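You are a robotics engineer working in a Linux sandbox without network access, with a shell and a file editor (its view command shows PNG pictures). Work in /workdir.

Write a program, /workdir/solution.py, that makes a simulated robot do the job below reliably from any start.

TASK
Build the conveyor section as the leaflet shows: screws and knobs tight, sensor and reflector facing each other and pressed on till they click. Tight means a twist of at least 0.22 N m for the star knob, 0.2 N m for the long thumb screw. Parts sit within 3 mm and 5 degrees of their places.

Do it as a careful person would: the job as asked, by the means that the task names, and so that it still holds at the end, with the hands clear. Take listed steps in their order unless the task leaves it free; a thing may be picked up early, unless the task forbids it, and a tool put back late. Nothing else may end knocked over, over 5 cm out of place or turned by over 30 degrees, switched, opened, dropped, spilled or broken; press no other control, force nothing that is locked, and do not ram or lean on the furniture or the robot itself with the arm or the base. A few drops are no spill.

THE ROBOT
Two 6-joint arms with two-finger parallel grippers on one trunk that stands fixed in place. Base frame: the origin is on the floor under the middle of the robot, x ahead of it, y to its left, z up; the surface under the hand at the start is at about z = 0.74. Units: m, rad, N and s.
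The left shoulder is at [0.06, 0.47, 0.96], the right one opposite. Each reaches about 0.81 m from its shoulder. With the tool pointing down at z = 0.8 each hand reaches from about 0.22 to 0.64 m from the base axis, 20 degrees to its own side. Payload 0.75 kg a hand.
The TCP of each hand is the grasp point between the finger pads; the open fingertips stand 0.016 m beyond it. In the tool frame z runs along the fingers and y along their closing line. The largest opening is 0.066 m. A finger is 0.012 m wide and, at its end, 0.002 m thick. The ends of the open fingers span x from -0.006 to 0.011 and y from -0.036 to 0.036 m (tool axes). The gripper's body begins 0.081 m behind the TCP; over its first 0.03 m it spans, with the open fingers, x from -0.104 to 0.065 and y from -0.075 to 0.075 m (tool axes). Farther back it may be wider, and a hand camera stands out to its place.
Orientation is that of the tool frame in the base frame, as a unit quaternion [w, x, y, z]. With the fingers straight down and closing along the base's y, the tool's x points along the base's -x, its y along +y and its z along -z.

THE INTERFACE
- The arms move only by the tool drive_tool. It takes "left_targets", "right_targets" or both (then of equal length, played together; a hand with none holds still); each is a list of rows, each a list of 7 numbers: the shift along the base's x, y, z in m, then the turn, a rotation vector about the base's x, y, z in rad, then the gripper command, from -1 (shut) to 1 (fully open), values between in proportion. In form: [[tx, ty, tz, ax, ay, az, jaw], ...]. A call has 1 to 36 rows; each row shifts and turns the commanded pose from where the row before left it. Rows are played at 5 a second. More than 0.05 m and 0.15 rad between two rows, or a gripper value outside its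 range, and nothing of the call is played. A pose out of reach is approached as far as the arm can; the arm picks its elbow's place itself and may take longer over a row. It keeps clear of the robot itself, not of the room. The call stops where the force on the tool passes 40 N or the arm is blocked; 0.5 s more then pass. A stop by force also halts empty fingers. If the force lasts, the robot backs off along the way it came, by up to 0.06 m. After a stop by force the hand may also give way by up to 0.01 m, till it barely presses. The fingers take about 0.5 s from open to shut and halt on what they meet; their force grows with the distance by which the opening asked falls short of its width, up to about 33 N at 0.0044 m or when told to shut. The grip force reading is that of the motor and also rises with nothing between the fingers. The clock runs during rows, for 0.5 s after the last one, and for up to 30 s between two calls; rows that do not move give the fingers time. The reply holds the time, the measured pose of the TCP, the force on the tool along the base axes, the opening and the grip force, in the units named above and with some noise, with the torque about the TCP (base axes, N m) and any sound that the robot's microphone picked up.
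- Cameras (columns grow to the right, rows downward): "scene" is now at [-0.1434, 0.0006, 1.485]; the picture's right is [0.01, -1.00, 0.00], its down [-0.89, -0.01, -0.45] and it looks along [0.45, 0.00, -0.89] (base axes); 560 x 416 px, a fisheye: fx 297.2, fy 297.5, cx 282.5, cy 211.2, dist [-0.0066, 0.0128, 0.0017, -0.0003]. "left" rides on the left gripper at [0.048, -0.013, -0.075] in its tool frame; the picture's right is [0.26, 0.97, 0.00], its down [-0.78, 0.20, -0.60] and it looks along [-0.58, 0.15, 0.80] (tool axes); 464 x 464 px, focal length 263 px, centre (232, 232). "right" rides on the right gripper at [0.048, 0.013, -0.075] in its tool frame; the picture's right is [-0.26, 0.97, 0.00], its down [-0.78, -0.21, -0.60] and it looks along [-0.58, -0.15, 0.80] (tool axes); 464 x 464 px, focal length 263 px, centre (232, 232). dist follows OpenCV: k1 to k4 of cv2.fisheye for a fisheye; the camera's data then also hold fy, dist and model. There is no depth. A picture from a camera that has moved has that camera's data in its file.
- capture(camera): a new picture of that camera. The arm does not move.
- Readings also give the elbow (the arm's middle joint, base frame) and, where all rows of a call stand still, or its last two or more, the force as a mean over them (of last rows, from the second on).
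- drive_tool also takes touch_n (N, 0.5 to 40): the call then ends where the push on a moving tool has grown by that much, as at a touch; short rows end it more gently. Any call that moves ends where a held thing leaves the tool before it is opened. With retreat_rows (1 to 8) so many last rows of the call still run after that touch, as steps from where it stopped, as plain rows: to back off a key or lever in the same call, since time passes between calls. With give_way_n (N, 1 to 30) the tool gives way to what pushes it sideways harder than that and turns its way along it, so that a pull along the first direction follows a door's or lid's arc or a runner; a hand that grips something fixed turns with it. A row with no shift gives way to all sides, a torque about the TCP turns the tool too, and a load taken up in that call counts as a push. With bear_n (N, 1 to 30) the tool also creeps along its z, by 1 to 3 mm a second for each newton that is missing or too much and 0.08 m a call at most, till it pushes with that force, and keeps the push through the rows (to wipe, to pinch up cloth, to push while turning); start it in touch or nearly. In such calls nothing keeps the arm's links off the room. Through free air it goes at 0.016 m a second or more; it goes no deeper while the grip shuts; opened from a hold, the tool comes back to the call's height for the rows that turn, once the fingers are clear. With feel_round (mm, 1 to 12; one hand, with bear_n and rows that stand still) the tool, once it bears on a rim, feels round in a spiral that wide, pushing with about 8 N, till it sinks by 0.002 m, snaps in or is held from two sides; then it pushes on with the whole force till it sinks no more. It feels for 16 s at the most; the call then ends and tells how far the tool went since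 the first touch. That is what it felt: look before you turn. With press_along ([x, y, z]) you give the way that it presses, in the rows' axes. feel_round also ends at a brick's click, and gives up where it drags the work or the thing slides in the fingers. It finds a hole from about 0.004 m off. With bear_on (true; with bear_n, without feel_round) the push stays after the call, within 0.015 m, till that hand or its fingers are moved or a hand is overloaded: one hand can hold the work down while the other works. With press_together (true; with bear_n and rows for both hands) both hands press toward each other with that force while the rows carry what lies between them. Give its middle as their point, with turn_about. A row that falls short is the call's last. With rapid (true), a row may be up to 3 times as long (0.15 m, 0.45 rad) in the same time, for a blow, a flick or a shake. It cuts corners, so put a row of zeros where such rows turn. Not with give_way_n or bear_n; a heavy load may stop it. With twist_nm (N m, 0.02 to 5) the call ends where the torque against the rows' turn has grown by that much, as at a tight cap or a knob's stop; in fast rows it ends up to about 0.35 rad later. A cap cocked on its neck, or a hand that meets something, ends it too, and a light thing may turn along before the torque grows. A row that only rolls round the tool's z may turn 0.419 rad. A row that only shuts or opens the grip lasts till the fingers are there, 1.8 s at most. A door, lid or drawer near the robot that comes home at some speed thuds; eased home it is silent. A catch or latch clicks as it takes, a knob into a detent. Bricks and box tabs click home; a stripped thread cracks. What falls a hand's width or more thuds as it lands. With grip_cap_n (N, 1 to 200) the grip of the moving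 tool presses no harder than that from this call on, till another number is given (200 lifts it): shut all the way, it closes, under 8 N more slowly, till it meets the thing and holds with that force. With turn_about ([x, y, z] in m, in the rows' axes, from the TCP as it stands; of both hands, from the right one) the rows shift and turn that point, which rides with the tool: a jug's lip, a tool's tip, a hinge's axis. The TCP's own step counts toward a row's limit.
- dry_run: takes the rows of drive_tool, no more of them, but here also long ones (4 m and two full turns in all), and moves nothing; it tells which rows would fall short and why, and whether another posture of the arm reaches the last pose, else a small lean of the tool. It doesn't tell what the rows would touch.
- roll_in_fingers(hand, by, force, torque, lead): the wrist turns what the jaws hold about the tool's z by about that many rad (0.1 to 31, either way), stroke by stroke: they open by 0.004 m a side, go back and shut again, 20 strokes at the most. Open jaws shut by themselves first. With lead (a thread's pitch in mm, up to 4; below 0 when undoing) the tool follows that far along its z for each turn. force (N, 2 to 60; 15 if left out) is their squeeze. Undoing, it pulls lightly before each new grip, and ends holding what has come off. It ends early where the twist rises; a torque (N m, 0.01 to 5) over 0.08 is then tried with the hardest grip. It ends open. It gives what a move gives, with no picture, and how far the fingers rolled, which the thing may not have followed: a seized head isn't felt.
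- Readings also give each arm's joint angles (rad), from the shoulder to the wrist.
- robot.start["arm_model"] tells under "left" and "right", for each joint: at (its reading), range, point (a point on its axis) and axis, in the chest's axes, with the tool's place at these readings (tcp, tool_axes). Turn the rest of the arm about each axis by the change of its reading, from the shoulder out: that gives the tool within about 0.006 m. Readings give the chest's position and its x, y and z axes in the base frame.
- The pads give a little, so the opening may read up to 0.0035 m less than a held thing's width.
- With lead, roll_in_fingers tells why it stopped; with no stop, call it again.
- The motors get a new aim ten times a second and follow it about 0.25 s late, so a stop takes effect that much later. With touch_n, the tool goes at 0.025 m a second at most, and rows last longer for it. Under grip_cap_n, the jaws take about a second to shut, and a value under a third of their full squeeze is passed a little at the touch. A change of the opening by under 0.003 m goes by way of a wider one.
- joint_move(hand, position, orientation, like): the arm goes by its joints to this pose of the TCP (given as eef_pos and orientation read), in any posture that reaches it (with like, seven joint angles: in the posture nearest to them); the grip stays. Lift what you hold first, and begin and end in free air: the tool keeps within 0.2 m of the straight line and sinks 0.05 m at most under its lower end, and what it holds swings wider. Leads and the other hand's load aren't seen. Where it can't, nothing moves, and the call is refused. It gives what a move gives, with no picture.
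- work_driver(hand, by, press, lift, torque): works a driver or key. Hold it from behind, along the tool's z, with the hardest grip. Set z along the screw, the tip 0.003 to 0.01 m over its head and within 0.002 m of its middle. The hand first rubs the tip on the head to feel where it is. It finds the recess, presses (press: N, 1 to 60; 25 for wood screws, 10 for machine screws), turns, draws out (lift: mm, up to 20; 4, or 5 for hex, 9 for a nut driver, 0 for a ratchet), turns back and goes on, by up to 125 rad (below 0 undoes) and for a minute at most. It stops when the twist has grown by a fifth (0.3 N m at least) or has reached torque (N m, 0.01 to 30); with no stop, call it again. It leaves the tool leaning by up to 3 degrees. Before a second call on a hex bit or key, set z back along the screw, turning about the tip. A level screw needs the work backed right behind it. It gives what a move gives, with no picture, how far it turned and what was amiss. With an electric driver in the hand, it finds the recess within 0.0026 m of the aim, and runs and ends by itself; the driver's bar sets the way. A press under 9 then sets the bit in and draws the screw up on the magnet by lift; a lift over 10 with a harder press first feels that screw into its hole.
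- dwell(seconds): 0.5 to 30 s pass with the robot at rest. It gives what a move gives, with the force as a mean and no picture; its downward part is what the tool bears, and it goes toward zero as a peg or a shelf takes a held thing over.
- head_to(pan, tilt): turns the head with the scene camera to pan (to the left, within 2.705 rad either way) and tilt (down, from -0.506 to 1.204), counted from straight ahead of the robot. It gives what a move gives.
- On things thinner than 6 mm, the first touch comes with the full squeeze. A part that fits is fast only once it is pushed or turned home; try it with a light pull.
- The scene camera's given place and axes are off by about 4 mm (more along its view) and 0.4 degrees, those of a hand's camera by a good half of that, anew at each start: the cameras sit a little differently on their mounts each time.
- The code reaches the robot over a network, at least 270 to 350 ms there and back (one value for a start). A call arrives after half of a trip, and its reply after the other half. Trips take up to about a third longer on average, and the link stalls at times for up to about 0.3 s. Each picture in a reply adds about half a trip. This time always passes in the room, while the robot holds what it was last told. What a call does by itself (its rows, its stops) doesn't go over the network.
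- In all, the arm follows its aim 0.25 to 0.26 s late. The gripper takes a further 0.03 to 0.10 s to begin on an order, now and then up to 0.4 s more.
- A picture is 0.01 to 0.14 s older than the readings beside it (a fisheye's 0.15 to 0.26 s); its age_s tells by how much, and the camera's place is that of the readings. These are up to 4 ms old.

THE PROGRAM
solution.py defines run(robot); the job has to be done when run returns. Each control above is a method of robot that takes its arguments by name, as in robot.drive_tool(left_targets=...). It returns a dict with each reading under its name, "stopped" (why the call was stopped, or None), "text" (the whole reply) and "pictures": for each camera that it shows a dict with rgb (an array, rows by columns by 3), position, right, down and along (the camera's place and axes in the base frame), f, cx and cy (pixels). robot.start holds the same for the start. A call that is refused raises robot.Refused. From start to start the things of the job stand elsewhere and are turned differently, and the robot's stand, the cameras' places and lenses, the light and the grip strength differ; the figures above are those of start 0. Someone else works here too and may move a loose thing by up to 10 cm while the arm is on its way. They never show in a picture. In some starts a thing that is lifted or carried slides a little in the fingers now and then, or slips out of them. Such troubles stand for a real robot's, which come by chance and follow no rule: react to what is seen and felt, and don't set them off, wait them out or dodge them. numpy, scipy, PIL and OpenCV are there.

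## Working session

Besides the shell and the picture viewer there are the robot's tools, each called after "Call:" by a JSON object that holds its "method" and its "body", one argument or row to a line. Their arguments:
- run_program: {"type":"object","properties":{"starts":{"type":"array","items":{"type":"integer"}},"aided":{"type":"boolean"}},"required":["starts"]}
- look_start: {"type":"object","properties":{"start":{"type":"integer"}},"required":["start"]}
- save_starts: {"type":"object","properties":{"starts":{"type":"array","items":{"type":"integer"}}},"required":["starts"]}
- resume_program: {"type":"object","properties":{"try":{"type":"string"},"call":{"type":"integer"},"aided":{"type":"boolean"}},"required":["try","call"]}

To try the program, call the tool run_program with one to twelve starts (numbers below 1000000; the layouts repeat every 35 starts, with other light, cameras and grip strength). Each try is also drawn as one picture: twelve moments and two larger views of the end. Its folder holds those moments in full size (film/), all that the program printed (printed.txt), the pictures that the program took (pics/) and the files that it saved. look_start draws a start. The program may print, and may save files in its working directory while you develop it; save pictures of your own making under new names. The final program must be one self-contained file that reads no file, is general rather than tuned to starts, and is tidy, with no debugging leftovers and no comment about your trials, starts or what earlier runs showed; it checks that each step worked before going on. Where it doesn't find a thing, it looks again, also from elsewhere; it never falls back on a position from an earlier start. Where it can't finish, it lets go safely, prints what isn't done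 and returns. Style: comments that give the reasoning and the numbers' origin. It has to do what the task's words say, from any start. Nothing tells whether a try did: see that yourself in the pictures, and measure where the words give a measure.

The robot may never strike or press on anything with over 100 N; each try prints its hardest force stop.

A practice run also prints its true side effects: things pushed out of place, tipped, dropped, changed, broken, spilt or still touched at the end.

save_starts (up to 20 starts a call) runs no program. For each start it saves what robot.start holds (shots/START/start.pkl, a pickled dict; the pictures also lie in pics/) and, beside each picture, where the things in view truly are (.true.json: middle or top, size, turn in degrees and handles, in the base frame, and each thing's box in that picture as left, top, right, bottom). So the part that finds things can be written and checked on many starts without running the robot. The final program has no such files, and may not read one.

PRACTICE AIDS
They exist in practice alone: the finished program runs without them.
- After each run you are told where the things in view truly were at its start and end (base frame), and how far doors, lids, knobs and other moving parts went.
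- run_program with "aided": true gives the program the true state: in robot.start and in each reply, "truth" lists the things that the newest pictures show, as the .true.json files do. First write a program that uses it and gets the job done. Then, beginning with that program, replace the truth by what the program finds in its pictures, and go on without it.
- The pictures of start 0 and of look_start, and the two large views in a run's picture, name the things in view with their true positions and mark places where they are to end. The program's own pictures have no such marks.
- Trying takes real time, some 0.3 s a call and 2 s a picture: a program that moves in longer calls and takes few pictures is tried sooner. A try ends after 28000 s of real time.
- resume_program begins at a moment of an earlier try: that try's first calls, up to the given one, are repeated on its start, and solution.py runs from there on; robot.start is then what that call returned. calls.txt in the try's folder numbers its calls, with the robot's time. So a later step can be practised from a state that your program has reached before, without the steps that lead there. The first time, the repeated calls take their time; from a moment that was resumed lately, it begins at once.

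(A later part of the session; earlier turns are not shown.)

```bash
cd /workdir; cat src/p6_bench.py src/p4_overview.py
```

```text
# ---------------------------------------------------------------- moving about and looking

SPARE = 0.012  # how much wider than a part the fingers come down


@lru_cache(maxsize=None)
def hand_points(width_mm):
    """Points on the fingers, and a coarser grid on the gripper's body and camera, in the tool frame."""
    fingers = []
    for m in (-1, 1):
        for z in np.arange(16, -64, -5.0):
            back = 16 - z
            for x, y in ((8.3 + 0.25 * back, 0), (8.3 + 0.2 * back, 1 + 0.46 * back),
                         (-2 - 0.36 * back, 0.1 * back), (-2 - 0.3 * back, 1 + 0.46 * back)):
                fingers.append((x, m * (width_mm / 2 + y), z))
        fingers += [(x, m * (width_mm / 2 + y), z) for y in (8, 20, 33, 46) for x, z in ((22, -43), (33, -56))]
    xs, ys = np.linspace(-104, 65, 13), np.linspace(-75, 75, 11)
    body = [(x, y, z) for x in xs for y in ys for z in (-81, -110, -140)
            if z == -81 or x in xs[[0, -1]] or y in ys[[0, -1]]]
    body += [(x, y, -68) for x in (38, 52) for y in (-30, -15, 0, 15, 30)]
    return np.array(fingers) * MM, np.array(body) * MM


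def clearance(points, solids, least=0.02):
    """The least distance of the points from the table and the solids (shape, pose), up to a limit."""
    least = min(points[:, 2].min() - TABLE, least)
    for shape, T in solids:
        local = carry(inv(T), points)
        near = ((local > shape.bounds[0] - least) & (local < shape.bounds[1] + least)).all(1)
        if near.any():
            least = min(least, shape.distance(local[near]).min())
    return least


def hand_clearance(T, width, solids):
    """How far the hand at T stays from the solids; its body has to keep 6 mm more than its fingers."""
    fingers, body = hand_points(round(width / MM))
    return min(clearance(carry(T, fingers), solids), clearance(carry(T, body), solids, 0.026) - 0.006)


def viewpoint(arm, point, distance, yaw=0.0, lean=0.0, tip=0.0):
    """A tool pose that shows the point above the fingers in the picture. The tool leans away
    from the shoulder at least by lean, and further if it cannot reach otherwise."""
    for lean in np.arange(lean, 60 * DEG, 3 * DEG):
        R = rot(EZ * arm.azimuth(point)) @ rot(EY * -lean) @ rot(EX * tip) @ rot(EZ * yaw) @ DOWN
        sight = unit([-0.27, 0.1 * SIGN[arm.side], 1])
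        T = pose(R, point - R @ (sight * distance + arm.mount[:3, 3]))
        if arm.stretch(T) < 0.585:
            break
    return T


class Bench:
    """What is known of the things on the table, and the looking that keeps it true."""

    def __init__(self, rig):
        self.rig, self.arms, self.things = rig, list(rig.arms.values()), []
        self.busy = None  # the arm that is out over the table
        self.head_fix = np.eye(4)  # takes what the head's camera sees to where the hands find it
        self.top = None  # the cells of the bench's top

    def solids(self, without=None):
        for thing in self.things:
            if thing.seat is not None:
                thing.T = self.rig.frame @ thing.seat
        frame = [(FRAME, self.rig.frame)] if self.rig.spells else []
        return frame + [(t.shape, t.T) for t in self.things if t is not without]

    def nearest_arm(self, point):
        return min(self.arms, key=lambda arm: norm(arm.shoulder - point) - 0.03 * (arm is self.busy))

    def go(self, arm, goal):
        """Takes the hand to a pose by the lowest way that clears everything, with what it holds."""
        solids = self.solids(arm.thing)
        points = np.vstack(hand_points(round(max(arm.width(), (arm.jaw + 1) / 2 * OPEN) / MM)))
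        if arm.thing:
            points = np.vstack([points, carry(arm.held, arm.thing.shape.skin)])
        for height in np.arange(min(arm.tool()[2, 3], goal[2, 3]), 1.1, 0.012):
            up, across, down = arm.route(goal, height)
            first = up[-1] if up else arm.joints()
            # The rows cut corners and the arm trails them, so the middle of a long way needs more room than its ends.
            steps = [(a + b) / 2 for a, b in zip([first] + across, across)] + across
            poses = [forward(arm.shoulder, q)[0] for q in steps]
            room = [min(0.018, 0.002 + 0.3 * min(norm(T[:3, 3] - E[:3, 3]) for E in (arm.tool(), goal))) for T in poses]
            if all(clearance(carry(T, points), solids) > need for T, need in zip(poses, room)):
                break
        else:
            raise Trouble(f"the {arm.side} arm found no clear way")
        stopped = arm.follow(up + across + down)
        if stopped:
            raise Trouble(f"the {arm.side} arm was stopped on its way ({stopped})")

    def park(self, arm):
        self.go(arm, pose(rot(EZ * 0.5 * SIGN[arm.side]) @ DOWN, (0.3, 0.6 * SIGN[arm.side], 1.0)))

    def use(self, arm):
        """Only one arm is out over the table at a time."""
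        if self.busy not in (None, arm):
            self.park(self.busy)
        self.busy = arm

    def look(self, arm, without=None):
        view = arm.look()
        view.screens = self.solids(without)
        return view

    def look_at(self, kind, T, distance, arm=None, yaw=0.0):
        """A hand picture of a place. Long parts get to lie across the picture, where the fingers hide none of them."""
        centre = carry(T, kind.shape.middle)
        arm = arm or self.nearest_arm(centre)
        if kind in (RAIL, ROLLER):
            yaw += np.clip(wrap(2 * (heading(T) - arm.azimuth(centre)) + math.pi) / 2, -1.1, 1.1)
        self.use(arm)
        if not arm.thing:
            arm.set_jaws(OPEN)
        self.go(arm, viewpoint(arm, centre, distance, yaw))
        return self.look(arm)

    def overview(self, pan=0.0, tilt=0.85):
        """The whole bench from the head, with the arms out of the way."""
        self.use(None)
        self.rig.call("head_to", pan=pan, tilt=tilt)
        self.rig.call("dwell", seconds=0.5)
        view = View(self.rig.robot.capture(camera="scene")["pictures"]["scene"])
        view.T = self.head_fix @ view.T
        return Overview(view)

    # -- the frame

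    def find_frame(self):
        """Finds the leaflet, which is in the way of the hands, and the frame."""
        for pan, tilt in ((0, 0.85), (0.25, 1.0), (-0.25, 0.7)):
            sight = self.overview(pan, tilt)
            leaflet = sight.find_large(LEAFLET, 0.77, range(-40, 41, 2))
            if leaflet.score > 0.5:  # true fits score over 0.6
                self.things = [t for t in self.things if t.kind is not LEAFLET] + [Thing(LEAFLET, leaflet.T)]
                sight.view.blind |= sight.silhouette(LEAFLET.shape, leaflet.T)
            frame = sight.find_large(BASE, 0.48, range(0, 360, 3))
            self.rig.note("scene frame", sight.view, frame, Thing(BASE, frame.T))
            if frame.score > 0.38:  # true fits score over 0.45, false ones about 0.3
                self.rig.frame_moved(0.01, 0.02, flat(*frame.T[:2, 3], heading(frame.T)))
                return
        raise Trouble("the frame was not found")

    def sight_frame(self, view, least=None):
        """Finds the frame in a hand picture and feeds it to the filter. Gives its pose as seen, or None."""
        rig = self.rig
        prior = rig.frame_prior(view)
        deviation = np.sqrt(np.diag(np.linalg.inv(prior)))
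        if deviation[3:5].max() > 0.7 * DEG:
            starts = search_aim(view, FRAME, rig.frame)
        elif deviation[:2].max() > 2.5 * MM:
            starts = search(view, FRAME, rig.frame, 2.5 * deviation[:2].max(), np.linspace(-2.5, 2.5, 9) * deviation[5])
        else:
            starts = [rig.frame]
        fits = [fit(view, FRAME, T, prior, rig.frame, (8, 6, 4, 3, 2, 1.5, 1.5)) for T in starts]
        found = max(fits, key=lambda f: f.score, default=Fit(None))
        rig.note("frame", view, found, None)
        view.frame_score = found.score
        if found.count < 40 and deviation[:2].max() < 2.5 * MM:  # it is all but hidden, and was seen a moment ago
            return rig.frame
        if found.count < 40 or found.score < (least or 0.65 * rig.arms[view.side].keenness):
            return None
        seen = inv(view.T) @ found.T
        rig.absorb(view, found)
        return view.T @ seen

    def calibrate(self, arm):
        """Looks at the frame from several sides, which shows how far each joint reads off."""
        self.use(arm)
        scores = []
        for yaw, lean, tip, distance in ((0, 15, 0, 0.32), (-55, 25, 15, 0.27), (55, 5, -15, 0.27), (0, 0, 0, 0.22),
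                                         (30, 25, 0, 0.3), (-30, 10, 0, 0.3), (0, 30, 0, 0.35)):
            self.go(arm, viewpoint(arm, carry(self.rig.frame, (0, 0, 0.04)), distance, yaw * DEG, lean * DEG, tip * DEG))
            view = self.look(arm)
            arm.find_mount(view)
            if self.sight_frame(view, 0.44) is not None:  # true fits score 0.48 to 0.85
                scores.append(view.frame_score)
            if len(scores) == 4:
                arm.keenness = np.mean(scores)
                return
        raise Trouble(f"the {arm.side} hand camera could not make out the frame")

    def check_frame(self):
        """Looks at the frame from above; if it is not where it was, from the head and then again."""
        for _ in range(2):
            if self.sight_frame(self.look_at(BASE, self.rig.frame, 0.26, self.busy)) is not None:
                return
            self.find_frame()
        raise Trouble("the frame could not be made out")

    # -- the loose parts

    def missing(self, kind):
        return STOCK[kind][0] - sum(t.kind is kind for t in self.things)

    def take_stock(self, view, strictness=1.2):
        """Notes the missing parts that a hand picture shows whole: the large ones first, and the best fits first."""
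        sight = Overview(view, self.top)
        sight.account_for(view.screens)
        self.rig.note("stock", view, Fit(None), None)
        near = grown(self.top, 5) & (np.linalg.norm(level(GRID, 0) - view.T[:3, 3], axis=2) < 0.48)
        for large in (True, False):
            finds = [(kind, found) for kind in STOCK if self.missing(kind) and (kind.shape.size > 0.1) == large
                     for found in sight.find(kind, self.missing(kind) + 2, near)]
            while finds:
                merits = [sight.merit(kind, found) / STOCK[kind][1] * (self.missing(kind) > 0) for kind, found in finds]
                kind, found = finds.pop(np.argmax(merits))
                say("   merit %.2f" % max(merits), kind.name, carry(found.T, kind.shape.middle)[:2], "score %.2f" % found.score)
                if max(merits) < strictness:
                    break
                self.things.append(Thing(kind, found.T))
                sight.account_for([(kind.shape, found.T)])
                view.screens = view.screens + [(kind.shape, found.T)]

    def seek(self, kinds):
        """Looks closely wherever the head sees something that might be a missing part. What is still missing
        is sought again from other sides, all over the bench, and less and less strictly."""
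        for yaw, strictness in ((0.0, 1.5), (0.8, 1.2), (-0.8, 0.85)):
            if not any(self.missing(kind) for kind in kinds):
                break
            sight = self.overview()
            self.top = sight.bench
            reach = np.min([np.linalg.norm(GRID - arm.shoulder[:2], axis=2) for arm in self.arms], 0) < 0.8
            for kind in kinds:
                sight.account_for(self.solids())
                for guess in sight.guesses(kind, 2 * STOCK[kind][0] + 3, grown(self.top, 5) & reach):
                    sight.account_for(self.solids())
                    if self.missing(kind) and sight.tint(kind, guess) > 0.15:
                        say("guess", kind.name, guess[:2, 3], "%.2f" % sight.tint(kind, guess))
                        self.take_stock(self.look_at(kind, guess, 0.22 + 0.45 * kind.shape.size, yaw=yaw), strictness)
            for y, x in product((-0.5, -0.3, -0.1, 0.1, 0.3, 0.5), (0.33, 0.48, 0.63)) if yaw > 0 else ():
                if any(self.missing(kind) for kind in kinds if kind is not BLOCK):
                    say("sweep", x, y, [k.name for k in kinds if self.missing(k)])
                    self.take_stock(self.look_at(KNOB, flat(x, y), 0.33), strictness)

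    def locate(self, view, thing, span, turns):
        """Fits a lying part near where it is thought to be; tells whether it is there."""
        fits = [fit(view, thing.shape, T, thing.kind.freedom(span), reaches=(4, 3, 2, 1.5, 1.5))
                for rest in thing.kind.rests(thing.T) for T in search(view, thing.shape, rest, span, turns, 6)]
        found = max(fits, key=lambda f: f.score, default=Fit(None))
        self.rig.note(thing.name, view, found, thing)
        if found.score < 0.5 * self.rig.arms[view.side].keenness:
            return False
        thing.T = found.T
        if thing.seat is not None:
            thing.seat = inv(self.rig.frame) @ found.T
        return True

    def inspect(self, thing, arm=None):
        """Looks at a part from above, to learn just how it lies. If it is gone, looks round the place for it."""
        view = self.look_at(thing.kind, thing.T, 0.17 + 0.3 * thing.shape.size, arm)
        turns = np.arange(0, 360 / thing.kind.turns, 8) if thing.kind.turns != 2 else np.arange(-6, 7, 2)
        if not self.locate(view, thing, 0.012, turns * DEG):
            self.lose(thing)

    def lose(self, thing):
        self.things.remove(thing)
        self.take_stock(self.look_at(KNOB, flat(*thing.centre[:2]), 0.36))
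        raise Trouble(f"the {thing.name} is no longer where it was")

    def blocked(self):
        """The cells that are off the bench or taken by things that are not known, such as the rollers' rack."""
        sight = self.overview()
        sight.account_for(self.solids(), 3)
        return sight.blocked()

    def free_places(self, thing, kept_clear):
        """Poses in which a part would lie on free bench, each with a cost that is higher if it is cramped."""
        kind, places = thing.kind, []
        free = ~(self.blocked() | cells_under(self.solids(thing)) | kept_clear)
        for yaw in np.arange(0, 180, 10 if kind is RAIL else 45) * DEG:
            fits, roomy = (overlap(free, grown(footprint(kind, yaw), cells))[::3, ::3] > 0.999 for cells in (5, 7))
            for half in (0, math.pi)[:1 + (kind.turns == 1)]:
                T = kind.lying(0, 0, yaw + half)
                places += [(0.1 * (not wide), shifted(T, (*point, 0))) for point, wide in zip(GRID[::3, ::3][fits], roomy[fits])]
        return places

# ---------------------------------------------------------------- finding things in a wide view

CELL = 0.003
GRID = np.stack(np.meshgrid(np.arange(0.18, 0.95, CELL), np.arange(-0.81, 0.81, CELL), indexing="ij"), -1)


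def blur(a, sigma):
    return cv2.GaussianBlur(a.astype(np.float32), (0, 0), sigma)


def grown(mask, cells):
    return cv2.dilate(mask.astype(np.uint8), cv2.getStructuringElement(cv2.MORPH_ELLIPSE, (2 * cells + 1,) * 2)) > 0


def ramp(value, low, high):
    return ((value - low) / (high - low)).clip(0, 1)


def level(points, height):
    """Points of the plan, at a height over the table."""
    return np.concatenate([points, np.full((*points.shape[:-1], 1), TABLE + height)], -1)


@lru_cache(maxsize=None)
def footprint(kind, yaw):
    """The cells under a lying part, in a window round its middle."""
    half = round(kind.shape.size / 2 / CELL) + 8
    if yaw:
        turn = cv2.getRotationMatrix2D((half, half), yaw / DEG, 1)
        return cv2.warpAffine(footprint(kind, 0).astype(np.float32), turn, (2 * half + 1,) * 2) > 0.5
    window = np.stack(np.meshgrid(*[np.arange(-half, half + 1) * CELL] * 2, indexing="ij"), -1)
    back = inv(kind.lying(0, 0, 0))
    return kind.shape.hides(carry(back, level(window, 0).reshape(-1, 3)), carry(back, 99 * EZ), 0).reshape(2 * half + 1, -1)


def cells_under(solids):
    cells = np.zeros(GRID.shape[:2], bool)
    for shape, T in solids:
        for corners in shape.solids:
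            outline = np.round((carry(T, corners)[:, :2] - GRID[0, 0]) / CELL).astype(np.int32)
            cv2.fillConvexPoly(cells.view(np.uint8), cv2.convexHull(outline[:, ::-1].copy()), 1)
    return cells


def overlap(image, mask):
    """The mean of an image under a mask, for every place of the mask."""
    return cv2.filter2D(image.astype(np.float32), -1, mask / mask.sum(), borderType=cv2.BORDER_CONSTANT)


class Overview:
    """What stands out from the bench in a picture. The bench's colour changes smoothly with light and
    sheen, so it is followed outward from its bluest-green patches for as long as no edge is met."""

    def __init__(self, view, bench=None):
        """bench: the cells of the bench's top, if they are known already."""
        self.view = view
        r, g, b = np.moveaxis(np.log(view.rgb.astype(np.float32) + 10), -1, 0)
        colour = blur(np.stack([(r + g + b) / 3, r - g, g - b], -1), 0.6)
        soft = blur(colour, 0.9)
        slope = np.hypot(cv2.Sobel(soft, -1, 1, 0), cv2.Sobel(soft, -1, 0, 1)).max(2) / 8
        central = self.covered((np.abs(GRID - (0.55, 0)) < (0.22, 0.6)).all(2) if bench is None else bench) & (slope < 0.03)
        if central.sum() < 200:
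            central = slope <= np.median(slope)
        teal = central & (colour[..., 1] < np.percentile(colour[central][:, 1], 20) + 0.15)
        teal &= np.abs(colour[..., 2] - np.median(colour[teal][:, 2])) < 0.12
        bare = teal = ~grown(~teal, 1)
        for _ in range(12):
            small = cv2.resize(np.dstack([colour * bare[..., None], bare]), None, fx=0.5, fy=0.5,
                               interpolation=cv2.INTER_AREA)
            small = blur(small, 1.8) + 0.02 * blur(small, 6) + 1e-4 * small.mean((0, 1))
            bright, red, yellow = np.moveaxis(colour - cv2.resize(small[..., :3] / small[..., 3:], r.shape[::-1]), -1, 0)
            # Grey parts differ from the bench by 0.25 to 0.4 in log red over green; shadows darken it by up to 0.5.
            odd = np.max([red / 0.22, bright / 0.4, -bright / 0.75, np.abs(yellow) / 0.25], 0).clip(0, 1)
            smooth = (odd < 0.4) & (slope < 0.04) & (view.blind == 0)
            patches = cv2.connectedComponents(smooth.astype(np.uint8), connectivity=4)[1]
            bare = np.isin(patches, patches[teal]) & smooth
        self.bare = self.plan(bare | (odd < 0.4) & grown(bare, 2) & (bright > -0.2), 0) > 0.5
        self.odd = odd
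        plain = odd * ramp(np.abs(yellow), 0.4, 0.25)
        warm = ramp(yellow, 0.1, 0.25)  # strong light washes the colours out, so these are lenient
        self.signs = {BASE: odd, LEAFLET: odd, ROLLER: plain, RAIL: plain * ramp(bright, -0.2, 0.4),
                      STOP: odd * (0.4 + 0.3 * warm + 0.3 * ramp(yellow, 0.4, 0.7)), BLOCK: warm * ramp(red, 0.3, 0.45),
                      SENSOR: ramp(yellow, -0.08, -0.3), REFLECTOR: warm * ramp(red, 0.35, 0.7),
                      KNOB: plain * ramp(bright, 0.7, 0.2), SCREW: np.maximum(plain, ramp(bright, -0.3, -0.7))}
        if bench is None:
            hull = cv2.convexHull(np.argwhere(self.bare | (np.abs(GRID - (0.55, 0)) < 0.01).all(2))[:, ::-1].astype(np.int32))
            bench = ~grown(cv2.fillConvexPoly(np.zeros(self.bare.shape, np.uint8), hull, 1) == 0, 2)
        self.bench, self.on_bench = bench, self.covered(bench)
        self.open = view.blind == 0  # pixels that are not yet accounted for

    def covered(self, cells):
        """The pixels that show these cells of the table."""
        pixels = self.view.pixels(level(GRID[cells], 0))
        mask = np.zeros(self.view.blind.shape, bool)
        mask[tuple(np.round(pixels[self.view.sees(pixels)]).astype(int).T[::-1])] = True
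        return ~grown(~grown(mask, 4), 4)

    def plan(self, image, height):
        """An image of the picture's size, laid out on GRID at a height over the table."""
        pixels = self.view.pixels(level(GRID, height)).astype(np.float32)
        return cv2.remap(image.astype(np.float32), pixels, None, cv2.INTER_LINEAR)

    def silhouette(self, shape, T):
        mask = np.zeros(self.view.blind.shape, np.uint8)
        for corners in shape.solids:
            pixels = self.view.pixels(carry(T, corners)).clip(-2000, 2500)
            cv2.fillConvexPoly(mask, cv2.convexHull(np.round(pixels).astype(np.int32)), 1)
        return mask > 0

    def account_for(self, solids, margin=2):
        for shape, T in solids:
            self.open = self.open & ~grown(self.silhouette(shape, T), margin)

    def guesses(self, kind, keep, allowed):
        """The likeliest poses of a lying part: its colour fills its footprint, and the bench shows round it."""
        height = carry(kind.lying(0, 0, 0), kind.shape.middle)[2] - TABLE + 0.006 * (kind is ROLLER)
        inside, around = (self.plan(a * self.open * self.on_bench, height) for a in (self.signs[kind], self.odd))
        best, yaws = np.zeros(inside.shape), np.zeros(inside.shape)
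        for yaw in np.arange(0, math.pi, max(0.015 / kind.shape.size, 4 * DEG)) if kind.shape.size > 0.07 else [0]:
            body = footprint(kind, yaw)
            score = overlap(inside, body) * (1 - 0.7 * overlap(around, grown(body, 4 if kind is ROLLER else 6) & ~grown(body, 1)))
            yaws[score > best] = yaw
            best = np.maximum(best, score)
        best *= allowed
        while keep and best.max() > 0.12:
            k = np.unravel_index(np.argmax(best), best.shape)
            yield raised(kind.lying(*GRID[k], yaws[k]), 0.006 * (kind is ROLLER))
            best[np.linalg.norm((GRID - GRID[k]) @ rot(EZ * yaws[k])[:2, :2] / (0.02 + kind.shape.size / 6, 0.025), axis=2) < 1] = 0
            keep -= 1

    def blocked(self):
        """The cells beyond the bench or under something that is not accounted for. Shadows stand out less than that."""
        return grown(~grown(self.plan(self.odd * self.open, 0.004) < 0.85, 1), 1) | ~self.bench

    def find_large(self, kind, x, turns):
        """The frame or the leaflet, by its edges alone, anywhere near the middle of the bench."""
        starts = search(self.view, kind.shape, kind.lying(x, 0.03, 0), 0.24, np.array(turns) * DEG, 8)
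        fits = [fit(self.view, kind.shape, T, kind.freedom(0.02), reaches=(4, 2.5, 1.5, 1.5)) for T in starts]
        best = max(fits, key=lambda f: f.score * self.tint(kind, f.T), default=Fit(None))
        if kind is BASE and best.count:  # end for end it looks much the same, so that is always tried too
            turned = search(self.view, FRAME, best.T, 0.008, [math.pi], 3)
            fits = [best] + [fit(self.view, FRAME, T, kind.freedom(0.02), reaches=(4, 2.5, 1.5, 1.5)) for T in turned]
            best = max(fits, key=lambda f: f.score)
        return best

    def find(self, kind, keep, allowed):
        """Edge fits of a lying part round the likeliest places."""
        step = min(0.008 / kind.shape.size, 12 * DEG)
        if kind.shape.size < 0.1:
            span, turns = 0.3 * kind.shape.size, np.arange(0, 2 * math.pi / kind.turns, step)
        else:
            span, turns = 0.015, [k * step + half for k in range(-3, 4) for half in (0, math.pi)[:3 - kind.turns]]
        for guess in self.guesses(kind, keep, allowed):
            yield max((fit(self.view, kind.shape, T, kind.freedom(span), reaches=(4, 2.5, 1.5, 1.5))
                       for rest in kind.rests(guess) for T in search(self.view, kind.shape, rest, span, turns, 4)),
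                      key=lambda f: f.score, default=Fit(guess))

    def tint(self, kind, T):
        """How much of a part's silhouette has its colour and is not yet accounted for.
        A part may overhang the bench, but the floor there tells less."""
        mask = self.silhouette(kind.shape, T) & (self.view.blind == 0)
        return float((self.signs[kind] * self.open * (0.5 + 0.5 * self.on_bench))[mask].mean()) if mask.any() else 0.0

    def merit(self, kind, found):
        """How well a fit stands for a part that is seen whole: its edges match, it has the colour, and the bench
        shows beyond both its ends. (An outline also fits on a piece of something longer, but then that goes on.)"""
        mask = self.silhouette(kind.shape, found.T)
        if not found.count or self.view.sees(self.view.pixels(carry(found.T, kind.shape.skin))).mean() < 0.97:
            return 0.0
        unseen = self.view.blind > 0
        ring = grown(mask, 6) & ~grown(mask, 2) & (self.open & self.on_bench | unseen)
        body = np.argwhere(mask)
        lengthwise = np.linalg.eigh(np.cov(body.T))[1][:, 1]
        along, odd = np.argwhere(ring) @ lengthwise, np.maximum(self.odd, unseen)[ring]
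        ends = along < (body @ lengthwise).min() + 1, along > (body @ lengthwise).max() - 1
        return found.score * self.tint(kind, found.T) * (1 - max(odd[end].sum() / (end.sum() + 3) for end in ends))
```

```bash
cd /workdir; cat src/p3_parts.py; cat dev/dbg.py dev/off.py dev/ed.py dev/mont.py
```

```text
# ---------------------------------------------------------------- the parts
# Sizes (mm) were measured by fitting these outlines to close hand-camera pictures.

SLOTS = [-148 + 50 * k for k in range(6)]  # along the frame, whose x points to the end plate
WALL_Y, WALL_TOP, AXLE_Z = 77, 56, 45.3
GUIDE_PIN, STUD, SENSOR_PIN = -123, -23, 77
STUD_TOP, SENSOR_PIN_TOP = 88, 90
PLATE_TOP, HOLE_X, HOLE_Y = 42, 157, 36


def frame_shape():
    s = Shape(5)
    for m in (-1, 1):
        inner, outer, back = m * 65.8, m * 88, m * 80  # a wall's two faces, and the back of its slots
        s.box((-173, inner, 7.5), (173, outer, 41.3))
        s.box((-173, back, 39), (127, outer, WALL_TOP))
        s.path((173, outer, 7.5), (-173, outer, 7.5), (-173, outer, WALL_TOP), (127, outer, WALL_TOP),
               (127, outer, 41.3), (173, outer, 41.3), (173, outer, 7.5))
        s.path((127, inner, 7.5), (-173, inner, 7.5), (-173, inner, WALL_TOP), (-173, outer, WALL_TOP))
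        s.path((127, inner, 41.3), (127, inner, WALL_TOP), (127, outer, WALL_TOP))
        ends = [-173] + [x + e * 7.5 for x in SLOTS for e in (-1, 1)] + [127]
        for a, b in zip(ends[::2], ends[1::2]):
            s.path((a, inner, WALL_TOP), (b, inner, WALL_TOP))
            s.box((a, inner, 39), (b, outer, WALL_TOP))
            s.box((max(a - 2.8, -173), inner, 39), (min(b + 2.8, 127), outer, 52))
        for x in SLOTS:
            s.path((x - 7.5, back, WALL_TOP), (x + 7.5, back, WALL_TOP))
            s.path((x - 4.7, inner, 41.3), (x + 4.7, inner, 41.3))
            for e in (-1, 1):
                s.path((x + e * 7.5, back, WALL_TOP), (x + e * 7.5, inner, WALL_TOP),
                       (x + e * 4.7, inner, 52), (x + e * 4.7, inner, 41.3))
                s.path((x + e * 4.7, inner, 52), (x + e * 4.7, back, 52))
        for x, top, radius in ((GUIDE_PIN, 76.5, 3.75), (STUD, STUD_TOP, 3.6), (SENSOR_PIN, SENSOR_PIN_TOP, 3.75)):
            s.rod((x, m * WALL_Y, WALL_TOP), top - WALL_TOP - 0.8, radius)
            s.ring((x, m * WALL_Y, top - 0.5), radius - 0.3)
        s.ring((HOLE_X, m * HOLE_Y, PLATE_TOP), 4)
    for x in (-155, -23):  # cross members
        s.box((x - 12, -66, 9), (x + 12, 66, 25.5))
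        for e in (-12, 12):
            for z in (9, 25.5):
                s.path((x + e, -66, z), (x + e, 66, z))
    s.box((127, -67, 9), (173, 67, PLATE_TOP))
    s.path((127, -66, PLATE_TOP), (127, 66, PLATE_TOP))
    s.path((173, -88, PLATE_TOP), (173, 88, PLATE_TOP))
    return s


def roller_shape(half=61, radius=14, axle=3.6, end=78):
    s = Shape(3)
    s.rod((-half, 0, 0), 2 * half, radius, axis=0, rims=(0, 1))
    s.rod((-end, 0, 0), end - half, axle, axis=0, rims=(0,))
    s.rod((half, 0, 0), end - half, axle, axis=0, rims=(1,))
    return s


def rail_shape(half=146, width=11, height=22, hole=4.5):
    s = Shape(4)
    s.box((-half, -width, 0), (half, width, height), edges=True)
    for x in (-100, 0, 100):
        s.ring((x, 0, height), hole)
    return s


def stop_shape(front=-22, wall=-14, back=14, base=8, half=55.8, top=44, hole=4.3, pad=-26, low=15, high=39, side=51):
    """The end stop, with its origin under the middle between its holes and its bumper toward -x."""
    s = Shape(3)
    profile = [(front, 0), (front, top), (wall, top), (wall, base), (back, base), (back, 0)]
    s.box((front, -half, 0), (wall, half, top))
    s.box((front, -half, 0), (back, half, base))
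    s.box((pad, -side, low), (front + 1, side, high))
    for m in (-1, 1):
        s.path(*[(x, m * half, z) for x, z in profile + profile[:1]])
        s.ring((0, m * HOLE_Y, base), hole)
    for x, z in profile:
        s.path((x, -half, z), (x, half, z))
    s.path((pad, -side, high), (pad, -side, low), (pad, side, low), (pad, side, high))
    return s


def screw_shape(thread=16, neck=57, length=71, core=3.8, shank=6.9, head=12.6):
    """The thumb screw, standing on its tip."""
    s = Shape(2)
    s.rod((0, 0, 0), thread, core, rims=(0,))
    s.rod((0, 0, thread), neck - thread, shank, rims=(0,))
    s.rod((0, 0, neck), length - neck, head, rims=(0, 1))
    return s


def knob_shape(hub=8.7, under=15.4, rim=22.8, top=25, mean=16.96, lobe=2.36, face=0.88, recess=0.32):
    """The star knob, with one of its five lobes toward x. Its top face and recess are smaller stars."""
    s = Shape(3)
    s.rod((0, 0, 0), under, hub, rims=(0,))
    turn = np.linspace(0, 2 * math.pi, 51)
    star = (mean + lobe * np.cos(5 * turn))[:, None] * np.c_[np.cos(turn), np.sin(turn)]
    for outline, z in ((star, under), (star, rim), (star * face, top), (star[::2] * recess, top)):
        s.path(*[(x, y, z) for x, y in outline])
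    for size, low, high in ((1, under, rim), (face, rim, top)):
        s.rod((0, 0, low), high - low, size * (mean - lobe) - 0.3, outline=False)
        for tip in star[:50:10]:
            s.rod((*size * (tip - 6 * unit(tip)), low), high - low, size * 5.8, outline=False)
    return s


def eye_shape(socket=10, under=14, half=9.7, wide=11.5, top=39.4, tip=8.8, tail=-6.1, wing=7.4):
    """The light sensor or its reflector, facing x like the white arrow on its top."""
    s = Shape(2)
    s.rod((0, 0, 0), under, socket, rims=(0,))
    s.box((-half, -wide, under), (half, wide, top), edges=True)
    s.path((tip, 0, top), (tail, wing, top), (tail, -wing, top), (tip, 0, top))
    return s


def block_shape():
    s = Shape(4)
    s.box((-60, -25, 0), (60, 25, 20), edges=True)
    for x in (-35, 35):
        s.ring((x, 0, 20), 4.3)
    return s


def leaflet_shape():
    """An A3 board, with its origin in the middle of its lower edge."""
    s = Shape(10)
    s.box((0, -210, 0), (6, 210, 297))
    s.path((0, -210, 0), (0, 210, 0), (0, 210, 297), (0, -210, 297), (0, -210, 0))
    return s


FRAME = frame_shape()
PAD = np.array([3, 0, 10]) * MM  # the middle of the finger pads in the tool frame


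class Kind:
    """A kind of thing: how it looks, lies and is gripped.

    rest: its pose when it lies on the table at x = y = yaw = 0.
    turns: how many like poses it has in a full turn on the table.
    grips: (point between the pads in mm, yaw of the tool in degrees, width in mm, cost), in the part's axes.
    leans: the tool's allowed leans about its closing line, in degrees from the part's -z."""

    def __init__(self, name, shape, rest, turns, grips=(), leans=range(-42, 43, 6)):
        self.name, self.shape, self.rest, self.turns = name, shape, rest, turns
        self.grasps = []
        for point, yaw, width, cost in grips:
            for lean in leans:
                R = rot(EZ * yaw * DEG) @ DOWN @ rot(EY * lean * DEG)
                self.grasps.append(Grasp(pose(R, np.array(point) * MM - R @ PAD), width * MM, cost, lean))

    def freedom(self, span):
        """The prior for fitting it as it lies. A screw may rest on its tip or on its shoulder."""
        rise, tilt = (1.5, 2) if self is SCREW else (0.7, 0.3)
        return spread((span / MM, span / MM, rise), (tilt, tilt, 20))

    def rests(self, T):
        """The heights at which it may lie: a roller in its rack is 8 mm higher than one on the table."""
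        if self is ROLLER and T[2, 3] < TABLE + 0.03:
            return [raised(T, TABLE + z * MM - T[2, 3]) for z in (22, 14)]
        return [T]

    def lying(self, x, y, yaw):
        """Its pose on the table with its middle over x, y."""
        T = flat(0, 0, yaw) @ self.rest
        return shifted(T, np.r_[[x, y] - carry(T, self.shape.middle)[:2], 0])

    def alike(self, T):
        """Poses that come to the same as T, since the part is round or alike at both ends."""
        if self is ROLLER:
            return [S for end in spins(T, EZ, (0, 180)) for S in spins(end, EX, range(-42, 43, 6))]
        return spins(T, EZ, range(0, 360, {SCREW: 12, KNOB: 30, RAIL: 180}.get(self, 360)))


Grasp = namedtuple("Grasp", "tool width cost lean")  # tool: the tool's pose in the part's frame

ROLLER = Kind("roller", roller_shape(), at(z=14), 2, [((0, 0, 0), yaw, 28, 0) for yaw in (0, 180)])
RAIL = Kind("guide rail", rail_shape(), at(), 2,
            [((x, 0, 13), yaw, 22, abs(x) / 25) for yaw in (0, 180) for x in (-30, -15, 0, 15, 30)])
STOP = Kind("end stop", stop_shape(), at(), 1, [((-20, 0, 33), yaw, 12, 0) for yaw in (90, 270)])
# The screw lies on its head's rim and its tip. It is gripped by the head with the camera on the tip's side.
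SCREW = Kind("thumb screw", screw_shape(), at(z=3.5, R=rot(EY * 82 * DEG)), 1, [((0, 0, 64), 0, 25, 0)],
             range(-106, -39, 6))
# The knob is gripped with its axis on the tool's, so that the wrist alone can turn it.
KNOB = Kind("star knob", knob_shape(), at(), 5, [((-3, 0, 19.5), 0, 35, 0)])
EYE_GRIPS = [((0, 0, 30), yaw, 24, 0) for yaw in (0, 180)] + [((0, 0, 34), yaw, 21, 0.3) for yaw in (90, 270)]
SENSOR = Kind("light sensor", eye_shape(), at(), 1, EYE_GRIPS)
REFLECTOR = Kind("reflector", SENSOR.shape, at(), 1, EYE_GRIPS)
BASE = Kind("frame", FRAME, at(), 1)
BLOCK = Kind("wooden block", block_shape(), at(), 2)
LEAFLET = Kind("leaflet", leaflet_shape(), at(z=5, R=rot(EY * 30 * DEG)), 1)

# How many there are of each kind, and the merit (see Overview) that parts true finds from false ones.
STOCK = {RAIL: (2, 0.33), STOP: (1, 0.25), BLOCK: (1, 0.24), ROLLER: (6, 0.22),
         SENSOR: (1, 0.1), REFLECTOR: (1, 0.17), SCREW: (2, 0.22), KNOB: (2, 0.24)}


class Thing:
    """Something on the bench. seat is its pose in the frame's axes, while it rests on the frame."""

    def __init__(self, kind, T):
        self.kind, self.shape, self.name, self.T, self.seat = kind, kind.shape, kind.name, T, None

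    @property
    def centre(self):
        return carry(self.T, self.shape.middle)

# ======== development only
import pickle, os, time
np.set_printoptions(precision=2, suppress=True, linewidth=170)
LOGF=open('log.txt','w') if os.getcwd()!='/workdir' else None
def say(*a):
    s=' '.join(str(x) for x in a)
    if LOGF: LOGF.write(s+'\n'); LOGF.flush()
    else: print(s)
def mmdeg(d): return np.round(np.r_[d[:3]*1000,np.degrees(d[3:])],1)
def draw(view,items,sc=2,blind=True):
    im=cv2.resize(np.ascontiguousarray(view.rgb[...,::-1]),None,fx=sc,fy=sc,interpolation=cv2.INTER_CUBIC)
    if blind:
        cs,_=cv2.findContours(cv2.resize(view.blind,None,fx=sc,fy=sc,interpolation=cv2.INTER_NEAREST),cv2.RETR_LIST,cv2.CHAIN_APPROX_SIMPLE); cv2.drawContours(im,cs,-1,(255,0,255),1)
    for (shape,T),col in zip(items,[(0,0,255),(0,255,0),(255,128,0),(0,255,255)]*9):
        for p in view.pixels(view.edges(shape,T)[0]): cv2.circle(im,tuple(np.round((p+0.5)*sc-0.5).astype(int).tolist()),1,col,-1)
    return im
def truth(rd,name): return [t for t in rd['truth'] if t['name']==name]
def keep(view,**kw):
    d=dict(rgb=view.rgb,T=view.T.copy(),focal=view.focal,centre=view.centre,fisheye=view.fisheye,blind=view.blind.copy(),**{k:getattr(view,k) for k in ('told_joints','side','width','tool') if hasattr(view,k)}); d.update(kw); return d
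def unkeep(d):
    T=d['T']; v=View(dict(rgb=d['rgb'],f=d['focal'][0],fy=d['focal'][1],cx=d['centre'][0]+.5,cy=d['centre'][1]+.5,dist=d['fisheye'],right=T[:3,0],down=T[:3,1],along=T[:3,2],position=T[:3,3]))
    v.blind=d['blind'].copy()
    for k in ('told_joints','side','width','tool'):
        if k in d: setattr(v,k,d[k])
    return v
SAVE=[]; NPIC=[0]
def note(self,what,view,found,thing):
    ref=self.frame if thing is None else thing.T; shape=FRAME if thing is None else thing.shape; NPIC[0]+=1
    say('%6.1f'%self.last['t'],'p%d'%NPIC[0],what,getattr(view,'side','scene'),'score %.2f n %d'%(found.score,found.count),None if found.T is None else mmdeg(gap(found.T,ref)))
    if LOGF:
        os.makedirs('v',exist_ok=True)
        cv2.imwrite('v/%03d.jpg'%NPIC[0],draw(view,[(shape,ref if found.T is None else found.T)]),[1,88])
        pickle.dump(keep(view,what=what,found=found.T,ref=ref,rgb=cv2.imencode('.png',view.rgb)[1],blind=cv2.imencode('.png',view.blind)[1],screens=[(SHAPES.index(s),T) for s,T in view.screens]),open('v/%03d.pkl'%NPIC[0],'wb'))
Rig.note=note
KINDS=[v for v in list(globals().values()) if isinstance(v,Kind)]; SHAPES=[FRAME]+[k.shape for k in KINDS]
def loadv(f):
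    d=pickle.load(open(f,'rb')); d['rgb']=cv2.imdecode(d['rgb'],-1); d['blind']=cv2.imdecode(d['blind'],-1); v=unkeep(d); v.screens=[(SHAPES[i],T) for i,T in d['screens']]; return v,d
class Counted:
    def __init__(s,robot,n=0): s.r=robot; s.n=n; s.start=robot.start; s.Refused=robot.Refused
    def __getattr__(s,name):
        def f(**kw):
            s.n+=1
            o=getattr(s.r,name)(**kw)
            if name!='capture':
                with open('replies.txt','a') as g: g.write('#%d %s %s\n%s\n'%(s.n,name,{k:(v if 'targets' not in k else len(v)) for k,v in kw.items()},o['text']))
            return o
        return f
class Pk(pickle.Pickler):
    def persistent_id(s,o):
        if isinstance(o,Counted): return ('robot',0)
        if isinstance(o,Kind): return ('kind',o.name)
        if isinstance(o,Shape) and any(o is x for x in SHAPES): return ('shape',[k.name for k in KINDS if k.shape is o][0] if o is not FRAME else 'frame')
        if isinstance(o,type) and o.__name__ in globals() and globals()[o.__name__] is o and o.__module__ not in('builtins',) and 'scipy' not in o.__module__ and 'functools' not in o.__module__: return ('class',o.__name__)
def checkpoint(job,tag=''):
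    n=job.rig.robot.n
    with open('ck%d.pkl'%n,'wb') as f: Pk(f).dump(job)
    say('== checkpoint',n,tag,'t=%.0f'%job.rig.last['t'])
def restore(path,robot):
    class Up(pickle.Unpickler):
        def persistent_load(s,p):
            K={k.name:k for k in KINDS}
            return robot if p[0]=='robot' else K[p[1]] if p[0]=='kind' else globals()[p[1]] if p[0]=='class' else FRAME if p[1]=='frame' else K[p[1]].shape
    return Up(open(path,'rb')).load()
NAMES={'short steel roller':ROLLER,'guide rail':RAIL,'end stop':STOP,'long thumb screw':SCREW,'star knob':KNOB,'light sensor':SENSOR,'reflector':REFLECTOR}
def truth_things(tr):
    out=[]
    for t in tr:
        if t['name'] in NAMES:
            k=NAMES[t['name']]; T=k.lying(*t['centre'][:2],t['yaw']*DEG)
            if k is ROLLER: T[2,3]=t['centre'][2]
            out.append(Thing(k,T))
    return out
import sys,json
exec(open('dev/s1.py').read().split("def top")[0])
class FakeRobot:
    Refused=KeyError; start={}
def offline(S):
    v,tr=shot(S); job=Job(FakeRobot()); fr=[t for t in tr if t['name']=='conveyor frame'][0]
    F=flat(*fr['centre'][:2],fr['yaw']*DEG); job.rig.spells=[dict(pose=F)]
    job.things=truth_things(tr); o=Overview(v)
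    cells=GRID[o.bare]; x0=np.percentile(cells[:,0],0.1); y0,y1=np.percentile(cells[:,1],[0.1,99.9])
    bench=(GRID[...,0]>x0+.004)&(GRID[...,1]>y0+.004)&(GRID[...,1]<y1-.004); job.top=bench
    job.blocked=lambda: ~bench
    job.things+=[Thing(LEAFLET,flat(F[0,3]+0.15,(y0+y1)/2+0.02,0)@LEAFLET.rest),Thing(BLOCK,BLOCK.lying(F[0,3]-0.05,F[1,3]-0.38,0))]
    job.places=leaflet_places(int(np.sign(F[0,1])))
    return job,(x0,y0,y1)
def picture(job,label=''):
    im=np.zeros((*GRID.shape[:2],3),np.uint8); im[job.top]=(90,70,20)
    for (s,T),c in zip(job.solids(),[(150,150,150)]+[{RAIL:(255,255,255),ROLLER:(200,200,120),STOP:(0,220,220),BLOCK:(60,120,180),SENSOR:(255,0,0),REFLECTOR:(0,100,255),LEAFLET:(120,120,160),KNOB:(0,0,0),SCREW:(0,0,200)}[t.kind] for t in job.things]): im[cells_under([(s,T)])]=c
    for a in job.arms: im[np.abs(np.linalg.norm(GRID-a.shoulder[:2],axis=2)-0.582)<0.002]=(0,160,0)
    im=im[::-1,::-1][40:].copy(); cv2.putText(im,label,(3,14),0,0.5,(0,255,255),1); return im
if __name__=='__main__' and sys.argv[1]=='bench':
    for S in range(35):
        job,b=offline(S); print(S,np.round(b,3),job.rig.frame[:2,3],len(job.things))
def sub(f,a,b,n=1):
    f='/workdir/src/'+f; s=open(f).read(); assert s.count(a)>=1,(f,a); open(f,'w').write(s.replace(a,b) if n==0 else s.replace(a,b,n))
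def between(f,a,b,new):
    f='/workdir/src/'+f; s=open(f).read(); i=s.index(a); j=s.index(b,i+1) if b else len(s); open(f,'w').write(s[:i]+new+s[j:])
import sys,cv2,numpy as np,os
# usage: mont.py cols scale rot files...
cols=int(sys.argv[1]); sc=float(sys.argv[2]); rot=int(sys.argv[3]); fs=sys.argv[4:]
ims=[]
for f in fs:
    im=cv2.imread(f)
    if rot: im=im[::-1,::-1].copy()
    im=cv2.resize(im,None,fx=sc,fy=sc,interpolation=cv2.INTER_CUBIC if sc>1 else cv2.INTER_AREA)
    cv2.putText(im,os.path.basename(f)[:-4],(3,14),0,0.5,(0,255,255),1)
    ims.append(im)
H=max(i.shape[0] for i in ims); W=max(i.shape[1] for i in ims)
ims=[cv2.copyMakeBorder(i,0,H-i.shape[0],0,W-i.shape[1],0) for i in ims]
while len(ims)%cols: ims.append(np.zeros_like(ims[0]))
cv2.imwrite('/workdir/dev/m.png',np.vstack([np.hstack(ims[i:i+cols]) for i in range(0,len(ims),cols)]))
```

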